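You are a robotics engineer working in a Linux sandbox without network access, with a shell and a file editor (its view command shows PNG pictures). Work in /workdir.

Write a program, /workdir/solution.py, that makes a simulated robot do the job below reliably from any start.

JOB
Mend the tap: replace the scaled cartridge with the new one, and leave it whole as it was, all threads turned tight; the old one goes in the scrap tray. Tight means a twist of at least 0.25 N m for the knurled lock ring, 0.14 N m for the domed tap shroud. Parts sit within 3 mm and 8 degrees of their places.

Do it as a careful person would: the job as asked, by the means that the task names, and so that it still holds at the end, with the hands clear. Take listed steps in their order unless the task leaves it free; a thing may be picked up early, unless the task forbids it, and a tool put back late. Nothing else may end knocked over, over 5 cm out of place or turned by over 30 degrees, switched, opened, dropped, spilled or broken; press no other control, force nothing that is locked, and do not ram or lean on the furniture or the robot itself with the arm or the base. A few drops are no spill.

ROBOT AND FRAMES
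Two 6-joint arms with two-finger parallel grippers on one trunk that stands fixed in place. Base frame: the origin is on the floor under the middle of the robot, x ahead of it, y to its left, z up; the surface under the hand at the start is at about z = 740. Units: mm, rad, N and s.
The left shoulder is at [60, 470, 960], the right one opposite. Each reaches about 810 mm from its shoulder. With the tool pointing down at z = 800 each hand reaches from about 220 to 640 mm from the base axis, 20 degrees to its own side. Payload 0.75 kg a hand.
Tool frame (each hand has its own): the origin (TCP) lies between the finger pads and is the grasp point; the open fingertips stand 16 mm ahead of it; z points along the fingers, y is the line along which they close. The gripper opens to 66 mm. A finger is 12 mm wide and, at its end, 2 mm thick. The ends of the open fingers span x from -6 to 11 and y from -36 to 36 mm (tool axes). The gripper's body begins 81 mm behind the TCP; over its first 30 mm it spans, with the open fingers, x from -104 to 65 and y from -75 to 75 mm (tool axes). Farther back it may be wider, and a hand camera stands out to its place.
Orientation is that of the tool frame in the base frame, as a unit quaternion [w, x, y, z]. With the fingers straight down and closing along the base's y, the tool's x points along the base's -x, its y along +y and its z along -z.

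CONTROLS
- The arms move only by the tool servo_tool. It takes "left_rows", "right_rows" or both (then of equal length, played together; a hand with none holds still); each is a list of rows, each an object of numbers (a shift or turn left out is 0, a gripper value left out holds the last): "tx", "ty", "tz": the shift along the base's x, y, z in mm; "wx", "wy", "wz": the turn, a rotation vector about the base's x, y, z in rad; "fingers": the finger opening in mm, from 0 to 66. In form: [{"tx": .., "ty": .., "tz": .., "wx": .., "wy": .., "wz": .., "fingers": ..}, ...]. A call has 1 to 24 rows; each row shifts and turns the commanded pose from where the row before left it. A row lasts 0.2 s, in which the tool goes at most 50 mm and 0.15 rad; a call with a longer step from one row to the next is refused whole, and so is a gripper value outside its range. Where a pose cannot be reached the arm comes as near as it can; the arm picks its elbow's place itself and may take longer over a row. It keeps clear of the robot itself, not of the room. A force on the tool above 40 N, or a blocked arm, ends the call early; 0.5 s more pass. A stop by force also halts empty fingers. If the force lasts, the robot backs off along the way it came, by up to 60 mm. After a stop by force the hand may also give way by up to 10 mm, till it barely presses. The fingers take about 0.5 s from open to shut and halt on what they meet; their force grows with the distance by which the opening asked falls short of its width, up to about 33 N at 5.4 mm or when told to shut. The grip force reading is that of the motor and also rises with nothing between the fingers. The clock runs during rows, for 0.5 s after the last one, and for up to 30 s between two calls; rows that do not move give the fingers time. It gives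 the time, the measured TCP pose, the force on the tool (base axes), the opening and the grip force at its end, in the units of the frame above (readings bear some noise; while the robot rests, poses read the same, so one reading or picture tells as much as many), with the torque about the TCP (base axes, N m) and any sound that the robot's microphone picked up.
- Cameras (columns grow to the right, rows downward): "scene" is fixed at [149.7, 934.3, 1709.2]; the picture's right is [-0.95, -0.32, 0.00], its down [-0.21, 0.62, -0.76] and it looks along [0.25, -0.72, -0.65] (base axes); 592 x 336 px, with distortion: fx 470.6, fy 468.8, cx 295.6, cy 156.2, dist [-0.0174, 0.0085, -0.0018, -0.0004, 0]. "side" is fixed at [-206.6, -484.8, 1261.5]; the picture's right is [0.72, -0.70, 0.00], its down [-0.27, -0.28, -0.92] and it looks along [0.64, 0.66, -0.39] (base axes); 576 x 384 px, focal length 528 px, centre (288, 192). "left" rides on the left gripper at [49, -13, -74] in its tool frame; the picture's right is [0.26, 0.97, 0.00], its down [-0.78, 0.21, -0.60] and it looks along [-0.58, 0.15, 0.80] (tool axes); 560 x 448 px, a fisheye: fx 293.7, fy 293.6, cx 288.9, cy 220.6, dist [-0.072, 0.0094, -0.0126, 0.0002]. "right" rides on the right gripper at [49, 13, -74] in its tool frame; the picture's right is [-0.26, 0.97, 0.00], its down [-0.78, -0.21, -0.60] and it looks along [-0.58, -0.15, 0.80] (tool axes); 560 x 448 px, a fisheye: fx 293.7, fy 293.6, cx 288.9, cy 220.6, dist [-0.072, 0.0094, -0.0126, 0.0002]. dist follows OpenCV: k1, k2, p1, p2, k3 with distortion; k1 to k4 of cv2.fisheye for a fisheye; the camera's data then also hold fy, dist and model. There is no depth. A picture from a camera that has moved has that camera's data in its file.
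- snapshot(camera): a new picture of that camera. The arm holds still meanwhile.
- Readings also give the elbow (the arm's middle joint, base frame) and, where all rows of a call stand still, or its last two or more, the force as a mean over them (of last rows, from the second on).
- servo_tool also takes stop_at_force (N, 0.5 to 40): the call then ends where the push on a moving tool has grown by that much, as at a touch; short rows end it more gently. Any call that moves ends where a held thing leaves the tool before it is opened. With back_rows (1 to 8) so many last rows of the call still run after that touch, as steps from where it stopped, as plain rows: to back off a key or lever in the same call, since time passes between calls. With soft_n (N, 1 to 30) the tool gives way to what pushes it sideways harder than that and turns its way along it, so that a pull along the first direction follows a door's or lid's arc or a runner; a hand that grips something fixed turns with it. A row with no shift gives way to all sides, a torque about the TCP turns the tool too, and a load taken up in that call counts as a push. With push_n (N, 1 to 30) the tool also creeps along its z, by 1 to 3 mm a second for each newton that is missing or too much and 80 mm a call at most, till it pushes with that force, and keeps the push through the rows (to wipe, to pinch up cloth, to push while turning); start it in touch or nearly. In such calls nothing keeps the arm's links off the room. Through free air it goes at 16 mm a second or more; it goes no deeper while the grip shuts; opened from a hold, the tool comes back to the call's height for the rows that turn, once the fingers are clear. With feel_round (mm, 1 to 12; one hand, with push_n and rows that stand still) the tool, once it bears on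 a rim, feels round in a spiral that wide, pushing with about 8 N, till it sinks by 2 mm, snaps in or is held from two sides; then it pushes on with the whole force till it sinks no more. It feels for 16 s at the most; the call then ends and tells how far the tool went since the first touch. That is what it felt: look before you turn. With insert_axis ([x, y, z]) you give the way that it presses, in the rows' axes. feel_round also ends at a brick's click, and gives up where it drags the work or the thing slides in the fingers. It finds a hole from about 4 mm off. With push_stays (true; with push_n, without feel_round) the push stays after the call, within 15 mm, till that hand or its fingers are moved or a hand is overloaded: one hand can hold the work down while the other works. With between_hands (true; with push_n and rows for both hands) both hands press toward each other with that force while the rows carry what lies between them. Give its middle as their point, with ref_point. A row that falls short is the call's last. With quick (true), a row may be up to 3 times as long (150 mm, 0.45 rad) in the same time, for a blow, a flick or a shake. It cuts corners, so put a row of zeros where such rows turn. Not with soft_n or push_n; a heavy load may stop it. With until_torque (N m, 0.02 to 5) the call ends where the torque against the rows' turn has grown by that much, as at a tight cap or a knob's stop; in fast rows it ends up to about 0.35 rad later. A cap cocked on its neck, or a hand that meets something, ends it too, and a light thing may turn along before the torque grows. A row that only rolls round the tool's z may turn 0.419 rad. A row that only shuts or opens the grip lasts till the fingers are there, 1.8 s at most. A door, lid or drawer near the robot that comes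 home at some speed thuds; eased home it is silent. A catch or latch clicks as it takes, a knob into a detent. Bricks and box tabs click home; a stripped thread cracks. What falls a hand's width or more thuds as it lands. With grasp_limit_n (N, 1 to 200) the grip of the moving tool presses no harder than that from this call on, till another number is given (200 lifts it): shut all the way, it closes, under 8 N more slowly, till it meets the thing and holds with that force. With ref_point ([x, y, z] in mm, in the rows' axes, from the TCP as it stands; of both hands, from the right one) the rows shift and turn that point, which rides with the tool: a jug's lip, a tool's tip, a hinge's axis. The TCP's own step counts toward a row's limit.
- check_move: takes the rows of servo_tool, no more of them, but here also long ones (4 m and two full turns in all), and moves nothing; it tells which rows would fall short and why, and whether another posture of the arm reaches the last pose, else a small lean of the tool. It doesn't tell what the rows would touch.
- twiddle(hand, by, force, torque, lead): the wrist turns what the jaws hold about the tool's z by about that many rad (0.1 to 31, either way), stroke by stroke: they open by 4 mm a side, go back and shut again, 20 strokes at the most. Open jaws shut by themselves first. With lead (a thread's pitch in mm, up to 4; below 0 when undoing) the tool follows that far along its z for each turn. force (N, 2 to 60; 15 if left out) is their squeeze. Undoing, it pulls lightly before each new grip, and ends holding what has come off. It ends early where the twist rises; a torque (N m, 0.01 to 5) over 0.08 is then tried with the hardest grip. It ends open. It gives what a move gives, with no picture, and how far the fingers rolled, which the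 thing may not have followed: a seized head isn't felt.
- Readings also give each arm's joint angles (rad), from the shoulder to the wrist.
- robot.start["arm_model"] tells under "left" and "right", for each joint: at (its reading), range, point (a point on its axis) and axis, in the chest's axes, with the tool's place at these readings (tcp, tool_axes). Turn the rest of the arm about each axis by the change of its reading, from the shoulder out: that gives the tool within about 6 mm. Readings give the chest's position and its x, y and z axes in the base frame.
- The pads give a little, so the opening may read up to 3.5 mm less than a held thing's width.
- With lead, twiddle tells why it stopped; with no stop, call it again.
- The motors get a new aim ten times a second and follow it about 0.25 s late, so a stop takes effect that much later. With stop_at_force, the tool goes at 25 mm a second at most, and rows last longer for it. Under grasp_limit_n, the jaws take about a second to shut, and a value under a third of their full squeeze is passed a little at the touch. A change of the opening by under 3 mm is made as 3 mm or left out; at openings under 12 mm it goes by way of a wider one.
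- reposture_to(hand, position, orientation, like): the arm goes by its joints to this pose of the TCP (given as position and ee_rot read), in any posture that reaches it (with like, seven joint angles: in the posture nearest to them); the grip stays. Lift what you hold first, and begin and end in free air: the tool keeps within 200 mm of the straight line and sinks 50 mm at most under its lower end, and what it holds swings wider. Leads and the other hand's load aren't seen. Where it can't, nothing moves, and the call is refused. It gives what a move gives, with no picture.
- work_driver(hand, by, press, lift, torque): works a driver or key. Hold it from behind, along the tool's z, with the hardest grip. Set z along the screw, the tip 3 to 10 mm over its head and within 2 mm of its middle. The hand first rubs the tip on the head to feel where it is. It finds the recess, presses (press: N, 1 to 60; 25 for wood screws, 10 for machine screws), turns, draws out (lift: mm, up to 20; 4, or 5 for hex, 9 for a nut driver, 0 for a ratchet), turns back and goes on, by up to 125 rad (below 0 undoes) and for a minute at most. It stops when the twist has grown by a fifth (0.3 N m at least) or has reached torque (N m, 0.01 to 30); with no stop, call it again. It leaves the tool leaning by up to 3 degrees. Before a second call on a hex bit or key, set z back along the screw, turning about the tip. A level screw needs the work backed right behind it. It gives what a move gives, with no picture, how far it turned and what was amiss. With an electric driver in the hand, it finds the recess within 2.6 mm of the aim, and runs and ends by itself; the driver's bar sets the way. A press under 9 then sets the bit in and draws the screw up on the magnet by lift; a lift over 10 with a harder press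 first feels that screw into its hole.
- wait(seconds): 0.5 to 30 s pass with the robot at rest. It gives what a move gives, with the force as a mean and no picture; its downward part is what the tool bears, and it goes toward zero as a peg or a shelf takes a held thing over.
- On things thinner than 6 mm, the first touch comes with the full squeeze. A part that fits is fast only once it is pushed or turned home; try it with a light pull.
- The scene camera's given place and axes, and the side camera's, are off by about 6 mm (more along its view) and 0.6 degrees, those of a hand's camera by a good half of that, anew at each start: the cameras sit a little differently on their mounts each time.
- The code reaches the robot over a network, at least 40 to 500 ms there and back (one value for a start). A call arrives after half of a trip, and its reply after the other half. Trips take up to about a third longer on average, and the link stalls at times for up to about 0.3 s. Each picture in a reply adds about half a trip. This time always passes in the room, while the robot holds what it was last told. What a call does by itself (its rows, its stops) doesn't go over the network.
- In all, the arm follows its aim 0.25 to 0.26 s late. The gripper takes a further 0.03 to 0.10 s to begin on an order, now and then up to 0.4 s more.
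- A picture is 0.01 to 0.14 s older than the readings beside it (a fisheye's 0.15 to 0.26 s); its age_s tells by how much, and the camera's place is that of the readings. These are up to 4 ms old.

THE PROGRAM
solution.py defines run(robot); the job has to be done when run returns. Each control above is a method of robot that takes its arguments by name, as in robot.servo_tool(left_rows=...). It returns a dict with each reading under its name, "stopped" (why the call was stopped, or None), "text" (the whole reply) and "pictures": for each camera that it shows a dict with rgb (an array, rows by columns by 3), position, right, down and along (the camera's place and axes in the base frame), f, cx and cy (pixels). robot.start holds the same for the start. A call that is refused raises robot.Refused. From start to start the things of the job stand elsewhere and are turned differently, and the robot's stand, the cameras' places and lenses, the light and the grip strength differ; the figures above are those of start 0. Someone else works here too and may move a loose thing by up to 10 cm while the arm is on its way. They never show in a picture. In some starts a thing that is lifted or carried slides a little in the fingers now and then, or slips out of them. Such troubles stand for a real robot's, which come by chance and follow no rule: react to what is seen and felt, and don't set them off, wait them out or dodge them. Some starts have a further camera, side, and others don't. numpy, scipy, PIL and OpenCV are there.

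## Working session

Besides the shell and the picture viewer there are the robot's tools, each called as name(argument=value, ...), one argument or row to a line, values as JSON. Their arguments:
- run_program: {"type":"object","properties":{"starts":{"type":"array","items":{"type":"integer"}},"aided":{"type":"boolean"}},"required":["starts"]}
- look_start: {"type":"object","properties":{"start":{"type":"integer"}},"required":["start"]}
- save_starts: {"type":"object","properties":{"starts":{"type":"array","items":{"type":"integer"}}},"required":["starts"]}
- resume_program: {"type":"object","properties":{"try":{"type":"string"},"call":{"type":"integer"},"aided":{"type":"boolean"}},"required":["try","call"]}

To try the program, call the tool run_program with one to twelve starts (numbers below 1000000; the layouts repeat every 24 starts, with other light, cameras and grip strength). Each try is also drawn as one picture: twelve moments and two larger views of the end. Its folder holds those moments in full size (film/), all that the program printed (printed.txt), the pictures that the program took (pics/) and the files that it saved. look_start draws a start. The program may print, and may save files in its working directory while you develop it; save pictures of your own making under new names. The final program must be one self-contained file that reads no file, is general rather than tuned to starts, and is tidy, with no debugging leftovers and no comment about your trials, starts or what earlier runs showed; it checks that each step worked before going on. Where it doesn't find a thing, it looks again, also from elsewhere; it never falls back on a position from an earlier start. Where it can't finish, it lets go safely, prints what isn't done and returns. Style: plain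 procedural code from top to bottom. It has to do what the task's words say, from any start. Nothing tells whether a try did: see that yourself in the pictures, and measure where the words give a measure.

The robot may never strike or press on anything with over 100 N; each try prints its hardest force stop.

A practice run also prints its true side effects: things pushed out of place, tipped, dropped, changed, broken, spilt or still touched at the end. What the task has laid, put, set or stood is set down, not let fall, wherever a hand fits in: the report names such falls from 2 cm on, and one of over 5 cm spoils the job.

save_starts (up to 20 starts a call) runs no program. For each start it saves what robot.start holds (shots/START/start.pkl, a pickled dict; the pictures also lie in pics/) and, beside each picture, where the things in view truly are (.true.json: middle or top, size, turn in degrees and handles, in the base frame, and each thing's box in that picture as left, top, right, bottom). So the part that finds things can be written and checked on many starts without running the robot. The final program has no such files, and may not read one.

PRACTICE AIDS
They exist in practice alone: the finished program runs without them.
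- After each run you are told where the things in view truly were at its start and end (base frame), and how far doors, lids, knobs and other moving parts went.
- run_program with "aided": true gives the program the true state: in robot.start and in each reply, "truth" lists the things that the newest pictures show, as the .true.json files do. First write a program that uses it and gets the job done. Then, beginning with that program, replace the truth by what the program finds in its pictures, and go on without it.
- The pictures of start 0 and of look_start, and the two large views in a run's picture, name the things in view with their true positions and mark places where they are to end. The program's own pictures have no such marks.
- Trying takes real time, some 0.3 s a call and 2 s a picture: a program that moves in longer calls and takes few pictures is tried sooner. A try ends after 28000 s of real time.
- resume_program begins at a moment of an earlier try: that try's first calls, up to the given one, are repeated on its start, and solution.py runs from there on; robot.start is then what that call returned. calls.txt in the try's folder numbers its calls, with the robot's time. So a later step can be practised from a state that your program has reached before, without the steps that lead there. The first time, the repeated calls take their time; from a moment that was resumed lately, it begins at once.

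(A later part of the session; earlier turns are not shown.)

```bash
cd /workdir && cat src/c_see.py src/c2_fit.py src/d_room.py
```

```text
# ---------------------------------------------------------------- the tap's block and the tray
BLOCK_TOP = 768.0
BLOCK_HALF = np.array([54, 64])
SCREWS = np.array([[42, 52, 0], [42, -52, 0], [-42, 52, 0], [-42, -52, 0]])
TRAY_RIM, TRAY_FLOOR = 762.0, 744.0
TRAY_HALF = np.array([65, 55])


def ramp(value, low, high):
    return np.clip((value - low) / (high - low), 0, 1)


def likeness(view, colour):
    """For each pixel how much it looks like this colour."""
    if colour not in view.maps:
        r, g, b = np.moveaxis(np.log((blur(colours(view), 0.8) + 8) / 153), -1, 0)
        warm, yellow = r - g, g - b
        grey = ramp(warm, -0.25, -0.17) * ramp(warm, 0.06, -0.02) * ramp(abs(yellow + 0.03), 0.14, 0.08)
        view.maps[colour] = dict(
            red=ramp(warm, 0.3, 0.45) * ramp(yellow, 0.22, 0.14),
            blue=ramp(yellow, -0.2, -0.35),
            brass=ramp(yellow, 0.08, 0.18) * ramp(yellow - 1.5 * warm, 0.2, 0.35),
            brown=ramp(yellow - 0.3 * warm, 0.03, 0.1) * ramp(warm, -0.15, -0.03) * ramp(yellow - 1.5 * warm, 0.45, 0.3),
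            white=np.maximum(grey * ramp(g, 0.0, 0.2), ramp(r, 0.05, 0.15) * ramp(b, 0.15, 0.3)),
            chrome=np.maximum(grey * ramp(g, -1.0, -0.7), ramp(r, 0.0, 0.1) * ramp(b, 0.15, 0.3)))[colour]
    return view.maps[colour]


def plan(view, image, centre, z, half, grain):
    """An image of a view as seen from above on a level plane, with x along the rows and y along the columns."""
    steps = np.arange(-half, half + grain / 2, grain)
    points = np.stack(np.broadcast_arrays(centre[0] + steps[:, None], centre[1] + steps, z), -1)
    ahead = (points - view.p) @ view.R[:, 2] > 0.35 * np.linalg.norm(points - view.p, axis=2)
    return sample(image, project(view, points)) * ahead


def colour_plan(views, colour, centre, z, half, grain):
    """The share of the views of each cell of a plan in which it has this colour."""
    found = sum(plan(view, likeness(view, colour) * unhidden(view), centre, z, half, grain) for view in views)
    return found / np.maximum(sum(plan(view, unhidden(view), centre, z, half, grain) for view in views), 1)


def peak(score, centre, grain):
    """Where a plan's score is highest, finer than its grain, and how high."""
    i, j = np.clip(np.unravel_index(score.argmax(), score.shape), 1, np.array(score.shape) - 2)
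    fine = [np.clip((s[2] - s[0]) / (2 * (2 * s[1] - s[0] - s[2]) + 1e-9), -1, 1)
            for s in (score[i - 1:i + 2, j], score[i, j - 1:j + 2])]
    return np.asarray(centre[:2]) + (np.array([i, j]) + fine - (np.array(score.shape) - 1) / 2) * grain, score[i, j]


def ring_mean(image, inner, outer, grain):
    """For each cell of a plan the mean over a ring round it."""
    steps = np.arange(-int(outer / grain) - 1, int(outer / grain) + 2) * grain
    radius = np.hypot(steps[:, None], steps)
    kernel = np.clip(np.minimum(radius - inner if inner else outer, outer - radius) / grain + 0.5, 0, 1)
    return cv2.filter2D(image.astype(np.float32), -1, kernel / kernel.sum(), borderType=cv2.BORDER_CONSTANT)


def shifted(image, offset, grain):
    """A plan in which each cell holds what lies at this offset from it."""
    matrix = np.float32([[1, 0, -offset[1] / grain], [0, 1, -offset[0] / grain]])
    return cv2.warpAffine(image, matrix, image.shape[::-1])


def find_block(views):
    """Roughly where the tap's wooden block stands, or None."""
    centre = (440, 100)
    xy, score = peak(ring_mean(colour_plan(views, "brown", centre, BLOCK_TOP, 279, 3), 25, 66, 3), centre, 3)
    return xy if score > 0.3 else None


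def find_tap(views, near):
    """The tap's axis and its turn (but for a half turn), from the four screws of its block, or None."""
    def screw_marks(view, centre, half, grain):
        blue, wood = (plan(view, image, centre, BLOCK_TOP + 0.5, half, grain) for image in (colours(view)[..., 2], likeness(view, "brown")))
        pale = ring_mean(blue, 0, 3.5, grain) - ring_mean(blue, 4.5, 7, grain)
        return np.clip(pale / 80, 0, None) * (ring_mean(wood, 6, 8.5, grain) > 0.75)

    marks = sum(screw_marks(view, near, 110, 1) for view in views)
    tries = [(*peak(sum(np.sqrt(shifted(marks, about_z(yaw) @ screw, 1)) for screw in SCREWS), near, 1), yaw)
             for yaw in np.arange(-np.pi / 2, np.pi / 2, 0.03)]
    axis, _, yaw = max(tries, key=lambda found: found[1])
    seen, model = [], []
    for screw in SCREWS:
        expected = axis + (about_z(yaw) @ screw)[:2]
        for view in views:
            marks = screw_marks(view, expected, 13, 0.25)
            place, score = peak(marks, expected, 0.25)
            if score > 0.5 and apart(place, expected) < 3 and cv2.erode(marks, np.ones((5, 5))).max() > 0.75 * score:
                seen.append(place)
                model.append(screw)
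    if len({tuple(screw) for screw in model}) < 3:
        return None
    fit = robust_fit(lambda x: (x[:2] + (model @ about_z(x[2] / 1000).T)[:, :2] - seen).ravel(), lambda x: 0 * x,
                     [*axis, yaw * 1000], (1, 0.5, 0.3))
    return fit[:2], fit[2] / 1000


def find_tray(views):
    """The middle and the turn of the red tray, or None."""
    centre, half = np.array([450, 0]), 400
    red = (colour_plan(views, "red", centre, TRAY_RIM - 4, half, 2) > 0.5).astype(np.uint8)
    for contour in cv2.findContours(cv2.morphologyEx(red, cv2.MORPH_OPEN, np.ones((3, 3))), cv2.RETR_EXTERNAL, cv2.CHAIN_APPROX_SIMPLE)[0]:
        corners = cv2.boxPoints(cv2.minAreaRect(contour))[:, ::-1] * 2 + centre - half
        sides = sorted([corners[1] - corners[0], corners[2] - corners[1]], key=np.linalg.norm, reverse=True)
        if np.all(abs(np.linalg.norm(sides, axis=1) - 2 * TRAY_HALF) < 16):
            return corners.mean(0), bearing(sides[0])
    return None


def lies_on(xy, middle, yaw, half):
    return np.all(abs((at(xy, 0) - at(middle, 0)) @ about_z(yaw))[:2] < half)


def floor_under(xy):
    """The height of the block, the tray's floor or the table."""
    if lies_on(xy, S.axis, S.yaw, BLOCK_HALF):
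        return BLOCK_TOP
    return TRAY_FLOOR if S.tray and lies_on(xy, *S.tray, TRAY_HALF) else TABLE


# ---------------------------------------------------------------- fitting a part to pictures
def unhidden(view):
    """Where the fingers, which are dark and reach in from below, leave the picture free."""
    if "free" not in view.maps:
        dark = (blur(colours(view), 1.5).max(2) < 78).astype(np.uint8)
        labels = cv2.connectedComponents(cv2.morphologyEx(dark, cv2.MORPH_OPEN, np.ones((21, 21))))[1]
        fingers = np.isin(labels, labels[-1][labels[-1] > 0]).astype(np.uint8)
        fingers = cv2.dilate(fingers, np.ones((31, 31))) & dark
        view.maps["free"] = 1 - cv2.dilate(fingers, np.ones((7, 7))).astype(np.float32)
    return view.maps["free"]


def edge_map(view, sigma):
    """For each pixel the strength of an edge and twice the angle of its normal, as a vector."""
    if sigma not in view.maps:
        level = blur(colours(view) / 150, sigma)
        gx, gy = (cv2.Scharr(level, -1, *order, scale=sigma / 32) for order in ((1, 0), (0, 1)))
        strength = np.sqrt((gx ** 2 + gy ** 2).sum(2)) + 1e-6
        scale = strength * (cv2.dilate(strength, np.ones((2 * int(2 * sigma) + 1,) * 2)) + 0.025)
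        view.maps[sigma] = np.dstack([(gx ** 2 - gy ** 2).sum(2), 2 * (gx * gy).sum(2)]) * (unhidden(view) / scale)[..., None]
    return view.maps[sigma]


def evidence(part, views, p, R, sigma):
    """For each of some similar poses the share of the part's edges that the views show, and the share of its colour."""
    p, R = np.reshape(p, (-1, 3)), np.reshape(R, (-1, 3, 3))
    middle, axes = p.mean(0), R[0]
    found, total = np.zeros((2, len(p))), np.full((2, 1), 1e-6)
    for view in views:
        points, tangents, skin, area = outline(part, (view.p - middle) @ axes, 2.0 if sigma < 1.5 else 4.0)
        ends = [project(view, middle + (points + side * tangents) @ axes.T) for side in (-0.5, 0.5)]
        du, dv = (ends[1] - ends[0]).T
        length = np.hypot(du, dv) + 1e-6
        edges = sample(edge_map(view, sigma), project(view, p[:, None] + points @ R.transpose(0, 2, 1)))
        colour = sample(likeness(view, part.colour) * unhidden(view), project(view, p[:, None] + skin @ R.transpose(0, 2, 1)))
        found += edges[..., 0] @ ((dv * dv - du * du) / length) - edges[..., 1] @ (2 * du * dv / length), colour @ area
        total[0] += length @ sample(unhidden(view) * 0.7 + 0.3, ends[0][None], 0.3)[0]
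        total[1] += area.sum()
    return found / total


def refine(part, views, p, R, spread, frame=np.eye(3), sigmas=(2, 2, 2, 1, 1, 1, 1, 1, 1, 1)):
    """The best pose near this one, and its shares. The spread gives shifts and turns about the part's middle, in a frame's axes."""
    chance = np.random.default_rng(0)
    mean, covariance = np.zeros(6), np.diag(np.square(spread))
    for sigma in sigmas:
        tries = np.vstack([mean, chance.multivariate_normal(mean, covariance, 250)])
        axes = Rotation.from_rotvec(tries[:, 3:] @ frame.T).as_matrix() @ R
        places = middle_of(part, p, R) + tries[:, :3] @ frame.T - axes[..., 2] * part.height / 2
        edges, colour = evidence(part, views, places, axes, sigma)
        score = edges + 0.1 * (sigma - 1) * colour - 0.005 * ((tries / (np.array(spread) + 1e-9)) ** 2).sum(1)
        best = tries[np.argsort(score)[-25:]]
        covariance = 0.25 * covariance + 0.75 * (best - mean).T @ (best - mean) / len(best)
        mean = best.mean(0)
    return SimpleNamespace(p=places[0], R=axes[0], edges=edges[0], colour=colour[0], score=edges[0] + 0.25 * colour[0])


def best_fit(part, views, guesses, spread, frame=np.eye(3), keep=4):
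    """The best pose from some guesses, each of which is a list of places with one set of axes."""
    rough = []
    for places, R in guesses:
        edges, colour = evidence(part, views, places, R, 3)
        rough.append((max(edges + 0.3 * colour), places[np.argmax(edges + 0.3 * colour)], R))
    rough.sort(key=lambda guess: -guess[0])
    return max((refine(part, views, p, R, spread, frame) for _, p, R in rough[:keep]), key=lambda fit: fit.score)


def grid(x, y, z, step=2.0):
    """Shifts by up to so much along three axes."""
    return np.stack(np.meshgrid(*(np.arange(-(reach // step), reach // step + 1) * step for reach in (x, y, z))), -1).reshape(-1, 3)


def stances(part):
    """Axes with which a part may come to rest, lying or leaning."""
    if part is LEVER:
        ways = [np.eye(3), turn([np.pi, 0, 0])] + [turn([0, 0.147, 0]) @ turn([side * np.pi / 2, 0, 0]) for side in (-1, 1)]
        return [about_z(yaw) @ way for way in ways for yaw in np.arange(0, 6.28, 0.13)]
    last = np.pi / 2 if part in (WASHER, LIMIT) else 2.0 if part in (OLD, NEW) else np.pi
    return [about_z(yaw) @ turn([0, tilt, 0]) for tilt in np.arange(0, last + 0.01, np.pi / 8)
            for yaw in spaced(0, 2 * np.pi, 0.25 / (np.sin(tilt) + 0.01))]


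def fit_resting(part, views, xy, reach):
    """How a part lies, if it rests anyhow near this point."""
    middles = at(xy, 0) + grid(reach, reach, 0, 3.0)
    middles[:, 2] = [floor_under(middle) for middle in middles]
    guesses = [(middles - at(R[:2, 2] * part.height / 2, (part.hull @ R[2]).min()), R) for R in stances(part)]
    return best_fit(part, views, guesses, [2, 2, 2, 0.12, 0.12, 0.15], keep=8)


# ---------------------------------------------------------------- room to move
SPOUT = 0.87          # the spout's bearing in the tap's frame
HOME = {"left": at((330, 400), 1040), "right": at((300, -300), 1040)}


def obstacles(without=None):
    """Upright posts that stand for the things round the arms: x, y, radius and top."""
    posts = [(*S.axis, 28, 858)] + [(150, y, 55, 835) for y in range(-600, 601, 40)]
    posts += [(*S.axis + d * heading(S.yaw + SPOUT)[:2], 14, min(864, 814 + 0.36 * d)) for d in range(40, 200, 15)]
    posts += [(*S.axis + about_z(S.yaw)[:2, :2] @ [x, y], 12, BLOCK_TOP) for x in np.linspace(-44, 44, 7) for y in np.linspace(-54, 54, 8)]
    if S.tray:
        rim = [(x, y) for x in range(-60, 61, 10) for y in range(-50, 51, 10) if abs(x) == 60 or abs(y) == 50]
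        posts += [(*S.tray[0] + about_z(S.tray[1])[:2, :2] @ point, 7, TRAY_RIM) for point in rim]
    for part in PARTS:
        if part is not without and part.place not in ("hand", "lost"):
            posts += [(x, y, 3, z) for x, y, z in part.p + part.hull @ part.R.T]
    return np.array(posts)


def finger_tips(opening):
    return np.array([(PAD_X + x, y * opening / 2, TIP) for x in (-6, 6) for y in (-1, 1)])


def hand_points(opening):
    """Points on the fingers, the gripper's body, its camera and the wrist, in the tool's frame."""
    fingers = [(PAD_X + x * (6 + 0.2 * back), side * (opening / 2 + y * (3 + 0.42 * back)), TIP - back)
               for back in range(0, 100, 12) for side in (-1, 1) for x in (-1, 1) for y in (0, 1)]
    body = [(x, y, -81) for x in (-104, -70, -35, 0, 35, 65) for y in (-75, -37, 0, 37, 75)]
    camera = [(x, y, -60) for x in (40, 65) for y in (-25, 0, 25)]
    wrist = [circle(55, z, np.arange(8) * np.pi / 4) for z in (-130, -170, -210)]
    return np.vstack([fingers, body, camera, *wrist])


def room(points, posts):
    """The least distance from any of these points to the posts."""
    sideways = np.hypot(points[:, :1] - posts[:, 0], points[:, 1:2] - posts[:, 1]) - posts[:, 2]
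    above = points[:, 2:] - posts[:, 3]
    return np.where((sideways > 0) & (above > 0), np.hypot(sideways, above), np.maximum(sideways, above)).min()


def awkwardness(hand, p, R, points, posts):
    """What speaks against a pose at which the hand has these points; infinite if there is no room or no reach."""
    cost = strain(hand, p, R) if stretch(hand, p, R) < REACH - 12 else np.inf
    if np.isfinite(cost):
        placed = p + points @ R.T
        space = min(room(placed, posts), 3 * (placed[points[:, 2] < -50, 2].min() - TABLE - 6))
        cost += 0.1 * max(0, 20 - space) + strain(hand, *within_reach(hand, p + UP * 110, R)) if space > 1.5 else np.inf
    return cost


def free_spot(hands, near, radius, without):
    """The place on the bare table, within easy reach of these hands, that lies nearest to a point and has this much room."""
    bare = cv2.morphologyEx((S.chart[1] > 0).astype(np.uint8), cv2.MORPH_CLOSE, np.ones((15, 15)))
    margin = cv2.distanceTransform(np.pad(bare, 1), cv2.DIST_L2, 5)[1:-1, 1:-1]
    posts = obstacles(without)
    tall = posts[posts[:, 3] > 820]
    spots = [xy for xy in np.argwhere(margin[::10, ::10] > 35) * 10 + CHART_ORIGIN
             if 270 < apart(xy, S.shoulder[hands[0]]) < 570 and apart(xy, S.shoulder[hands[-1]]) < 640]
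    for share in (1.0, 0.8, 0.6):
        for xy in sorted(spots, key=lambda xy: apart(xy, near)):
            if room(at(xy, TABLE)[None], posts) > share * radius and room(at(xy, TABLE)[None], tall) > share * 105:
                return at(xy, TABLE)
    raise Trouble("there is no free place on the table")


def parking_spot(part):
    return free_spot(["left"], *(((450, 560), 120) if part is LEVER else ((380, 300), 75)), part)


def staging_spot(part):
    """A free place that both hands reach."""
    return free_spot(HANDS, (350, 0), 100 if part is LEVER else 60, part)


def clear_height(hand, p, R, posts):
    """The least height of the TCP at which the hand and its load pass well over all that is or may be near this pose."""
    points, part = hand_points(width_of(hand)) @ R.T, S.load[hand]
    if part is not None:
        points = np.vstack([points, (part.held[0] + part.hull @ part.held[1].T) @ R.T - UP * 12])
    near = np.hypot(p[0] + points[:, :1] - posts[:, 0], p[1] + points[:, 1:2] - posts[:, 1]) < posts[:, 2] + 25
    return (np.maximum((near * posts[:, 3]).max(1), TABLE + NEW.height) - points[:, 2]).max() + 13


def travel(hand, p, R):
    """Go to a pose: straight up, across as high as the things on the way call for, and straight down."""
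    posts, poses = obstacles(), [tool(hand), *way(hand, p, R, 28)]
    heights = np.array([max(here[2], clear_height(hand, here, axes, posts)) for here, axes in poses])
    for first, last in combinations(range(len(poses)), 2):
        heights[first:last + 1] = np.maximum(heights[first:last + 1], np.linspace(heights[first], heights[last], last + 1 - first))
    if heights[0] > poses[0][0][2] + 2:
        move(hand, at(poses[0][0], heights[0]), step=25)
    trace(hand, [(at(here, z), axes) for (here, axes), z in zip(poses[1:], heights[1:])])
    if heights[-1] > p[2] + 2:
        move(hand, p, R, step=25)


def stow(hand):
    if apart(tool(hand)[0], HOME[hand]) > 20:
        move(hand, tool(hand)[0] + UP * max(0, 870 - tool(hand)[0][2]))
        travel(hand, HOME[hand], hand_axes(hand, HOME[hand]))


def use(hand):
    """Let one hand work, while the other waits out of its way."""
    if hand != S.working:
        stow(S.working)
        S.working = hand
```

```bash
cd /workdir && cat src/e_find.py src/f_handle.py
```

```text
# ---------------------------------------------------------------- keeping track of the parts
LOOKOUTS = {"left": [(400, 120, 0.3), (430, 130, 2.4), (420, 250, -1.2), (400, 450, 0.0), (450, 500, 1.6), (450, 450, -2.6)],
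            "right": [(400, -100, -0.3), (430, -150, -2.4), (400, -350, 0.0), (430, -350, 2.4)]}


def convincing(part, fit):
    return fit.edges > 0.28 and fit.colour > part.least_colour


def spin_spread(part):
    return 0.05 if len(part.boxes) else 1e-4


def locate(part, views, reach=12):
    """Measure anew where a resting part is. Tells whether it is still about there."""
    spread = [1.5, 1.5, 1e-3, 1e-4, 1e-4, spin_spread(part)] if tilt_of(part.R) < 0.01 else [1.5, 1.5, 0.7, 0.03, 0.03, 0.05]
    fit = best_fit(part, views, [(part.p + grid(reach, reach, 0), part.R)], spread)
    if convincing(part, fit):
        part.p, part.R = fit.p, fit.R
    return convincing(part, fit)


def inspect(target, distance):
    """Pictures of a point from three sides, by the hand that gets there better."""
    hand = min(HANDS, key=lambda hand: max(580, apart(target, S.shoulder[hand])))
    target = target + heading(outward(hand, target)) * max(0, 260 - apart(target, S.shoulder[hand]))
    use(hand)
    set_fingers(hand, OPEN)
    posts, views = obstacles(), []
    for roll in (-2.1, 0.0, 2.1) if SIDE[hand] * joints(hand)[5] >= 0 else (2.1, 0.0, -2.1):
        p, R = within_reach(hand, target + UP * distance, hand_axes(hand, target, roll), UP * distance)
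        p[2] = max(p[2], clear_height(hand, p, R, posts))
        if np.isfinite(strain(hand, *within_reach(hand, p, R))):
            travel(hand, p, R)
            views.append(look(hand))
    return views


def fit_spin(part, views, fit):
    """Find how a cartridge is turned: its square stem tells it finely, its lug which quarter it is."""
    guesses = [([fit.p], fit.R @ about_z(spin)) for spin in np.arange(0, np.pi / 2, 0.1)]
    fit = best_fit(part, views, guesses, [0.7, 0.7, 0.7, 0.02, 0.02, 0.06], fit.R, keep=2)
    quarters = [fit.R @ about_z(k * np.pi / 2) for k in range(4)]
    fit.R = max(quarters, key=lambda R: evidence(part, views, fit.p, R, 1)[0, 0])
    return fit


def found_near(part, xy, reach=24):
    """Look closely whether a part rests near a point, and note how. A picture in which something hides it is left out."""
    views = inspect(at(xy, TABLE + 15), 95)
    if not views:
        return False
    fit = fit_resting(part, views, xy, reach + 25 * (part is LEVER))
    shown = [evidence(part, [view], fit.p, fit.R, 1).sum() for view in views]
    if min(shown) < 0.5 * np.median(shown):
        views.pop(np.argmin(shown))
        fit = fit_resting(part, views, middle_of(part, fit.p, fit.R), 9)
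    if part in (OLD, NEW):
        fit = fit_spin(part, views, fit)
    if not convincing(part, fit):
        return False
    if part in (WASHER, LIMIT) and fit.R[2, 2] < 0:
        fit.p, fit.R = fit.p + fit.R[:, 2] * part.height, fit.R @ turn([np.pi, 0, 0])
    floor = floor_under(fit.p)
    if tilt_of(fit.R) < 0.08 and abs(fit.p[2] - floor) < 3:
        fit.p, fit.R = at(middle_of(part, fit.p, fit.R), floor), about_z(bearing(fit.R[:, 0]))
    part.p, part.R, part.place = fit.p, fit.R, "table"
    return True


def found_on_tap(part):
    """Look closely whether a part is on the tap, straight or caught askew, and note how."""
    views, facing = inspect(at(S.axis, part.entry + part.height), 45), about_z(S.yaw + np.pi)
    if not views:
        return False
    heights = at(S.axis, part.seat) + np.outer(np.arange(0, 908 - part.seat, 1.5), UP)
    spins = np.arange(-np.pi, np.pi, 0.1) if part is LEVER else np.arange(-0.8, 0.8, 0.1) if part in (OLD, NEW) else [0]
    straight = best_fit(part, views, [(heights, about_z(spin) @ facing) for spin in spins],
                        [0.7, 0.7, 1.2, 0.012, 0.012, spin_spread(part)], keep=2)
    places = (heights[:, None] + grid(4, 4, 0, 4)).reshape(-1, 3)
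    guesses = [(places, turn(heading(way) * tilt) @ straight.R) for tilt in (0.2, 0.4) for way in np.arange(0, 6.2, np.pi / 4)]
    askew = best_fit(part, views, guesses, [1, 1, 1.5, 0.05, 0.05, spin_spread(part)])
    fit = askew if askew.edges > straight.edges + 0.05 else straight
    if convincing(part, fit):
        part.p, part.R, part.place = fit.p, fit.R, "tap"
    return convincing(part, fit)


def sightings(part, views, last):
    """The places at which pictures from above show a patch of a part's colour, the likeliest first."""
    centre, half, grain = np.array([450, 100]), 700, 4
    shares = [colour_plan(views, part.colour, centre, TABLE + z, half, grain) for z in (6, 22, 40)]
    score = np.max([ring_mean(share ** 2, 0, 20, grain) - ring_mean(share, 50, 70, grain) for share in shares], 0)
    cells = np.argwhere((score > 0.04) & (score == cv2.dilate(score, np.ones((13, 13)))))
    posts, found = obstacles(part), []
    for cell in cells:
        xy = cell * grain + centre - half
        if xy[0] > 200 and min(apart(xy, S.shoulder[hand]) for hand in HANDS) < 740:
            known = room(at(xy, TABLE)[None], posts) < 8 or floor_under(xy) > TABLE
            found.append((score[tuple(cell)] * (0.15 if known else 1) * np.exp(-apart(xy, last) / 500), xy))
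    return [xy for _, xy in sorted(found, key=lambda sighting: -sighting[0])]


def search(part):
    """Find a part that is not where it was: on the tap, near its last place, or anywhere on the table."""
    last, part.place, views, tried = middle_of(part, part.p, part.R), "lost", [], []
    if found_on_tap(part) if apart(last, S.axis) < 50 else last[2] < 830 and found_near(part, last):
        return
    for hand in HANDS:
        use(hand)
        set_fingers(hand, OPEN)
        move(hand, at(tool(hand)[0], max(880, tool(hand)[0][2])))
        for x, y, roll in LOOKOUTS[hand]:
            travel(hand, at((x, y), 1020), hand_axes(hand, (x, y), roll))
            views.append(look(hand))
        for xy in [xy for xy in sightings(part, views, last) if all(apart(xy, other) > 15 for other in tried)][:4]:
            tried.append(xy)
            if found_near(part, xy):
                return
    if not found_on_tap(part):
        raise Trouble("the %s cannot be found" % part.name)


# ---------------------------------------------------------------- handling parts
LEANS = (0.0, 0.2, -0.2, 0.35, -0.35, 0.5, -0.5, 0.6, -0.6, 0.7, -0.7, 0.8, 0.9)


def holds(part):
    """Where a resting part can be gripped: a point and the line along which the fingers close, in its frame, and the opening."""
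    if part is not LEVER:
        level = bearing(part.R[2]) + np.pi / 2
        return [(UP * part.hold, heading(level + angle), part.width) for angle in np.arange(0, 6.2, np.pi / 16)]
    angles = [np.pi / 2] if tilt_of(part.R) < 1.0 else [0.87, -0.87]
    ways = [(UP * part.hold, heading(angle), part.width) for angle in angles] + [(np.array([45, 0, 18]), UP, 7.0)]
    return [(point, side * line, width) for point, line, width in ways for side in (-1, 1)]


def opening_for(width):
    return min(OPEN, width + 22)


def grip_pose(part, point, R):
    """Where the TCP has to be to grip a part at this point of it, without the fingertips reaching below the part."""
    p = part.p + part.R @ point - R @ [0 if part.pitch else PAD_X - 1, 0, TIP - 8]
    lowest = part.p[2] + (part.hull @ part.R[2]).min() + (0.7 if part is WASHER else 2.0)
    return p + UP * max(0, lowest - p[2] - (finger_tips(OPEN) @ R[2]).min())


def grip_axes(part, line, lean):
    y = part.R @ line
    z = turn(-y * lean) @ unit(y * y[2] - UP)
    return np.array([np.cross(y, z), y, z]).T


def grips(hand, part, lean):
    """The ways in which a hand can grip a resting part at this lean, the best first."""
    posts, found = obstacles(part), []
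    for point, line, width in holds(part):
        R = grip_axes(part, line, lean)
        p = grip_pose(part, point, R)
        if abs(R[2, 1]) < 0.5:
            cost = awkwardness(hand, p, R, hand_points(opening_for(width)), posts) + abs(lean) + 5 * abs(R[2, 1])
            found.append(SimpleNamespace(cost=cost, hand=hand, point=point, line=line, width=width, lean=lean,
                                         held=((part.p - p) @ R, R.T @ part.R)))
    return sorted((grip for grip in found if np.isfinite(grip.cost)), key=lambda grip: grip.cost)


def best_placing(hand, part, held, width, goal):
    """The best pose of a hand from which to leave what it holds at a goal: upright if that can be done, else lying."""
    offset, axes = held
    hull, posts = offset + part.hull @ axes.T, obstacles(part)
    points, middle = np.vstack([hand_points(opening_for(width)), hull]), middle_of(part, offset, axes)
    swing, best = unit(np.cross(UP, axes[:, 2])), SimpleNamespace(cost=np.inf)
    for lying, tipping in ((0, part.tipping), (1, 0.25)):
        angle = np.arccos(np.clip(-axes[2, 2], -1, 1)) - lying * np.pi / 2
        for tilt in np.arange(0, tipping + 0.01, 0.05):
            lean = angle - np.sign(angle) * tilt
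            level = DOWN @ turn(swing * lean)
            depth = -min((hull @ level[2]).min(), (finger_tips(opening_for(width)) @ level[2]).min() - 0.5)
            base = 8 * lying + 4 * tilt + abs(lean)
            if abs(lean) > 0.92 or base > best.cost or lying and depth + middle @ level[2] > part.radius + 10:
                continue
            for roll in np.arange(-2.8, 2.9, 0.2):
                R = about_z(outward(hand, goal) + roll) @ level
                p = at(goal - R @ middle, goal[2] + depth)
                cost = base + lying * abs(R @ axes[:, 2] @ heading(outward(hand, goal)))
                cost += awkwardness(hand, p, R, points, posts) if cost < best.cost else 0
                if cost < best.cost:
                    best = SimpleNamespace(cost=cost, p=p, R=R)
    return best


def close_on(hand, part, width):
    """Grip a part and note how it lies in the hand."""
    part.gripped = set_fingers(hand, 0, grasp_limit_n=part.squeeze)
    if abs(part.gripped - width) > 2.5:
        let_go(hand, width)
        raise Trouble("the fingers did not close on the %s" % part.name)
    p, R = tool(hand)
    part.held = ((part.p - p) @ R, R.T @ part.R)


def let_go(hand, width):
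    relax(hand)
    set_fingers(hand, opening_for(width))
    S.load[hand] = None


def in_hand(hand):
    """Check that a hand still has its load, and note where that is. A cartridge that slides is caught by its stem."""
    part, width = S.load[hand], width_of(hand)
    if part in (OLD, NEW) and 7 < width < 15 < part.gripped:
        part.held, part.gripped = (part.held[0] - part.held[1][:, 2] * 21, part.held[1]), width
    if abs(width - part.gripped) > 3:
        raise Trouble("the %s has slipped" % part.name)
    p, R = tool(hand)
    part.p, part.R = p + R @ part.held[0], R @ part.held[1]
    return part.p


def made_out(part, fit):
    return fit.edges > 0.25


def see_load(hand):
    """Measure how the load lies in the hand. A slide is believed only if it explains the picture clearly better."""
    part, view = S.load[hand], look(hand)
    middle, (p, R) = middle_of(part, in_hand(hand), part.R), tool(hand)
    loose = [1.5, 0.6, 1.5, 0.015, 0.06, spin_spread(part)]
    pitched = [turn(R[:, 1] * pitch) @ part.R for pitch in np.arange(-0.6, 0.61, 0.15)]
    guesses = [(middle - axes[:, 2] * part.height / 2 + grid(8, 0, 14) @ R.T, axes) for axes in pitched]
    fit = refine(part, [view], part.p, part.R, [0.8, 0.6, 0.5, 0.01, 0.02, spin_spread(part)], R)
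    for slid in refine(part, [view], part.p, part.R, loose, R), best_fit(part, [view], guesses, loose, R, keep=5):
        fit = slid if slid.edges > fit.edges + 0.025 else fit
    if made_out(part, fit):
        part.held = ((fit.p - p) @ R, R.T @ fit.R)
        in_hand(hand)


def clear_of(part, p, R):
    """The place back along the tool's z at which the fingertips are clear of a part."""
    return p + R[:, 2] * (((part.p + part.hull @ part.R.T - p) @ R[:, 2]).min() - TIP - 18)


def pick_up(part, grip):
    hand = grip.hand
    use(hand)
    R = grip_axes(part, grip.line, grip.lean)
    travel(hand, clear_of(part, grip_pose(part, grip.point, R), R), R)
    set_fingers(hand, opening_for(grip.width))
    if not locate(part, [look(hand)]):
        raise Trouble("the %s is not where it was" % part.name)
    R = grip_axes(part, grip.line, grip.lean)
    p = grip_pose(part, grip.point, R)
    above = clear_of(part, p, R) + R[:, 2] * 8
    move(hand, above, R)
    trim(hand, above, R, across=1.5, along=3, angle=0.03)
    move(hand, p - R[:, 2] * 3, R, step=8)
    trim(hand, p, R)
    close_on(hand, part, grip.width)
    part.place, S.load[hand] = "hand", part


def placing_of(hand, goal):
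    part = S.load[hand]
    placing = best_placing(hand, part, part.held, part.gripped, goal)
    if not np.isfinite(placing.cost):
        raise Trouble("the %s cannot be put down there" % part.name)
    return placing


def set_down(hand, goal):
    """Lower the load till it rests at a goal, let go, and see how it has come to rest."""
    part = S.load[hand]
    placing = placing_of(hand, goal)
    travel(hand, placing.p + UP * 25, placing.R)
    see_load(hand)
    placing = placing_of(hand, goal)
    p, R = placing.p, placing.R
    if np.linalg.norm(turn_vector(R @ tool(hand)[1].T)) > 0.3:
        travel(hand, p + UP * 25, R)
    move(hand, p + UP * 10, R, step=8)
    trim(hand, p + UP * 8, R, across=2, along=2, angle=0.03)
    for push in (1, 3, 5, 7):
        before = in_hand(hand)[2]
        move(hand, p - UP * push, R, step=3, rest=2, free=False)
        if before - in_hand(hand)[2] < 0.4 or tool(hand)[0][2] < p[2] + 0.6:
            break
    if tool(hand)[0][2] > p[2] + 6:
        raise Trouble("something is in the way of the %s" % part.name)
    let_go(hand, part.gripped)
    part.place = "table"
    move(hand, clear_of(part, p, R), R, step=12)
    stands = tilt_of(part.R) < 0.08
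    if stands:
        part.p, part.R = at(part.p, goal[2]), about_z(bearing(part.R[:, 0]))
    if not (stands and locate(part, [look(hand)])):
        search(part)


def ferry(part, goals):
    """Carry a resting part to the first of these goals that a hand can bring it to, turning it as far upright as it can."""
    plans = []
    for hand, lean in product(HANDS, LEANS):
        for grip, (rank, goal) in product(grips(hand, part, lean)[:2], enumerate(goals)):
            if grip.cost + 4 * rank < min([np.inf, *(plan[0] for plan in plans)]) and apart(goal, S.shoulder[hand]) < 740:
                plans.append((grip.cost + 4 * rank + best_placing(hand, part, grip.held, grip.width, goal).cost, grip, goal))
    cost, grip, goal = min(plans, key=lambda plan: plan[0], default=(np.inf, None, None))
    if not np.isfinite(cost):
        raise Trouble("no hand can take hold of the %s" % part.name)
    pick_up(part, grip)
    set_down(grip.hand, goal)
```

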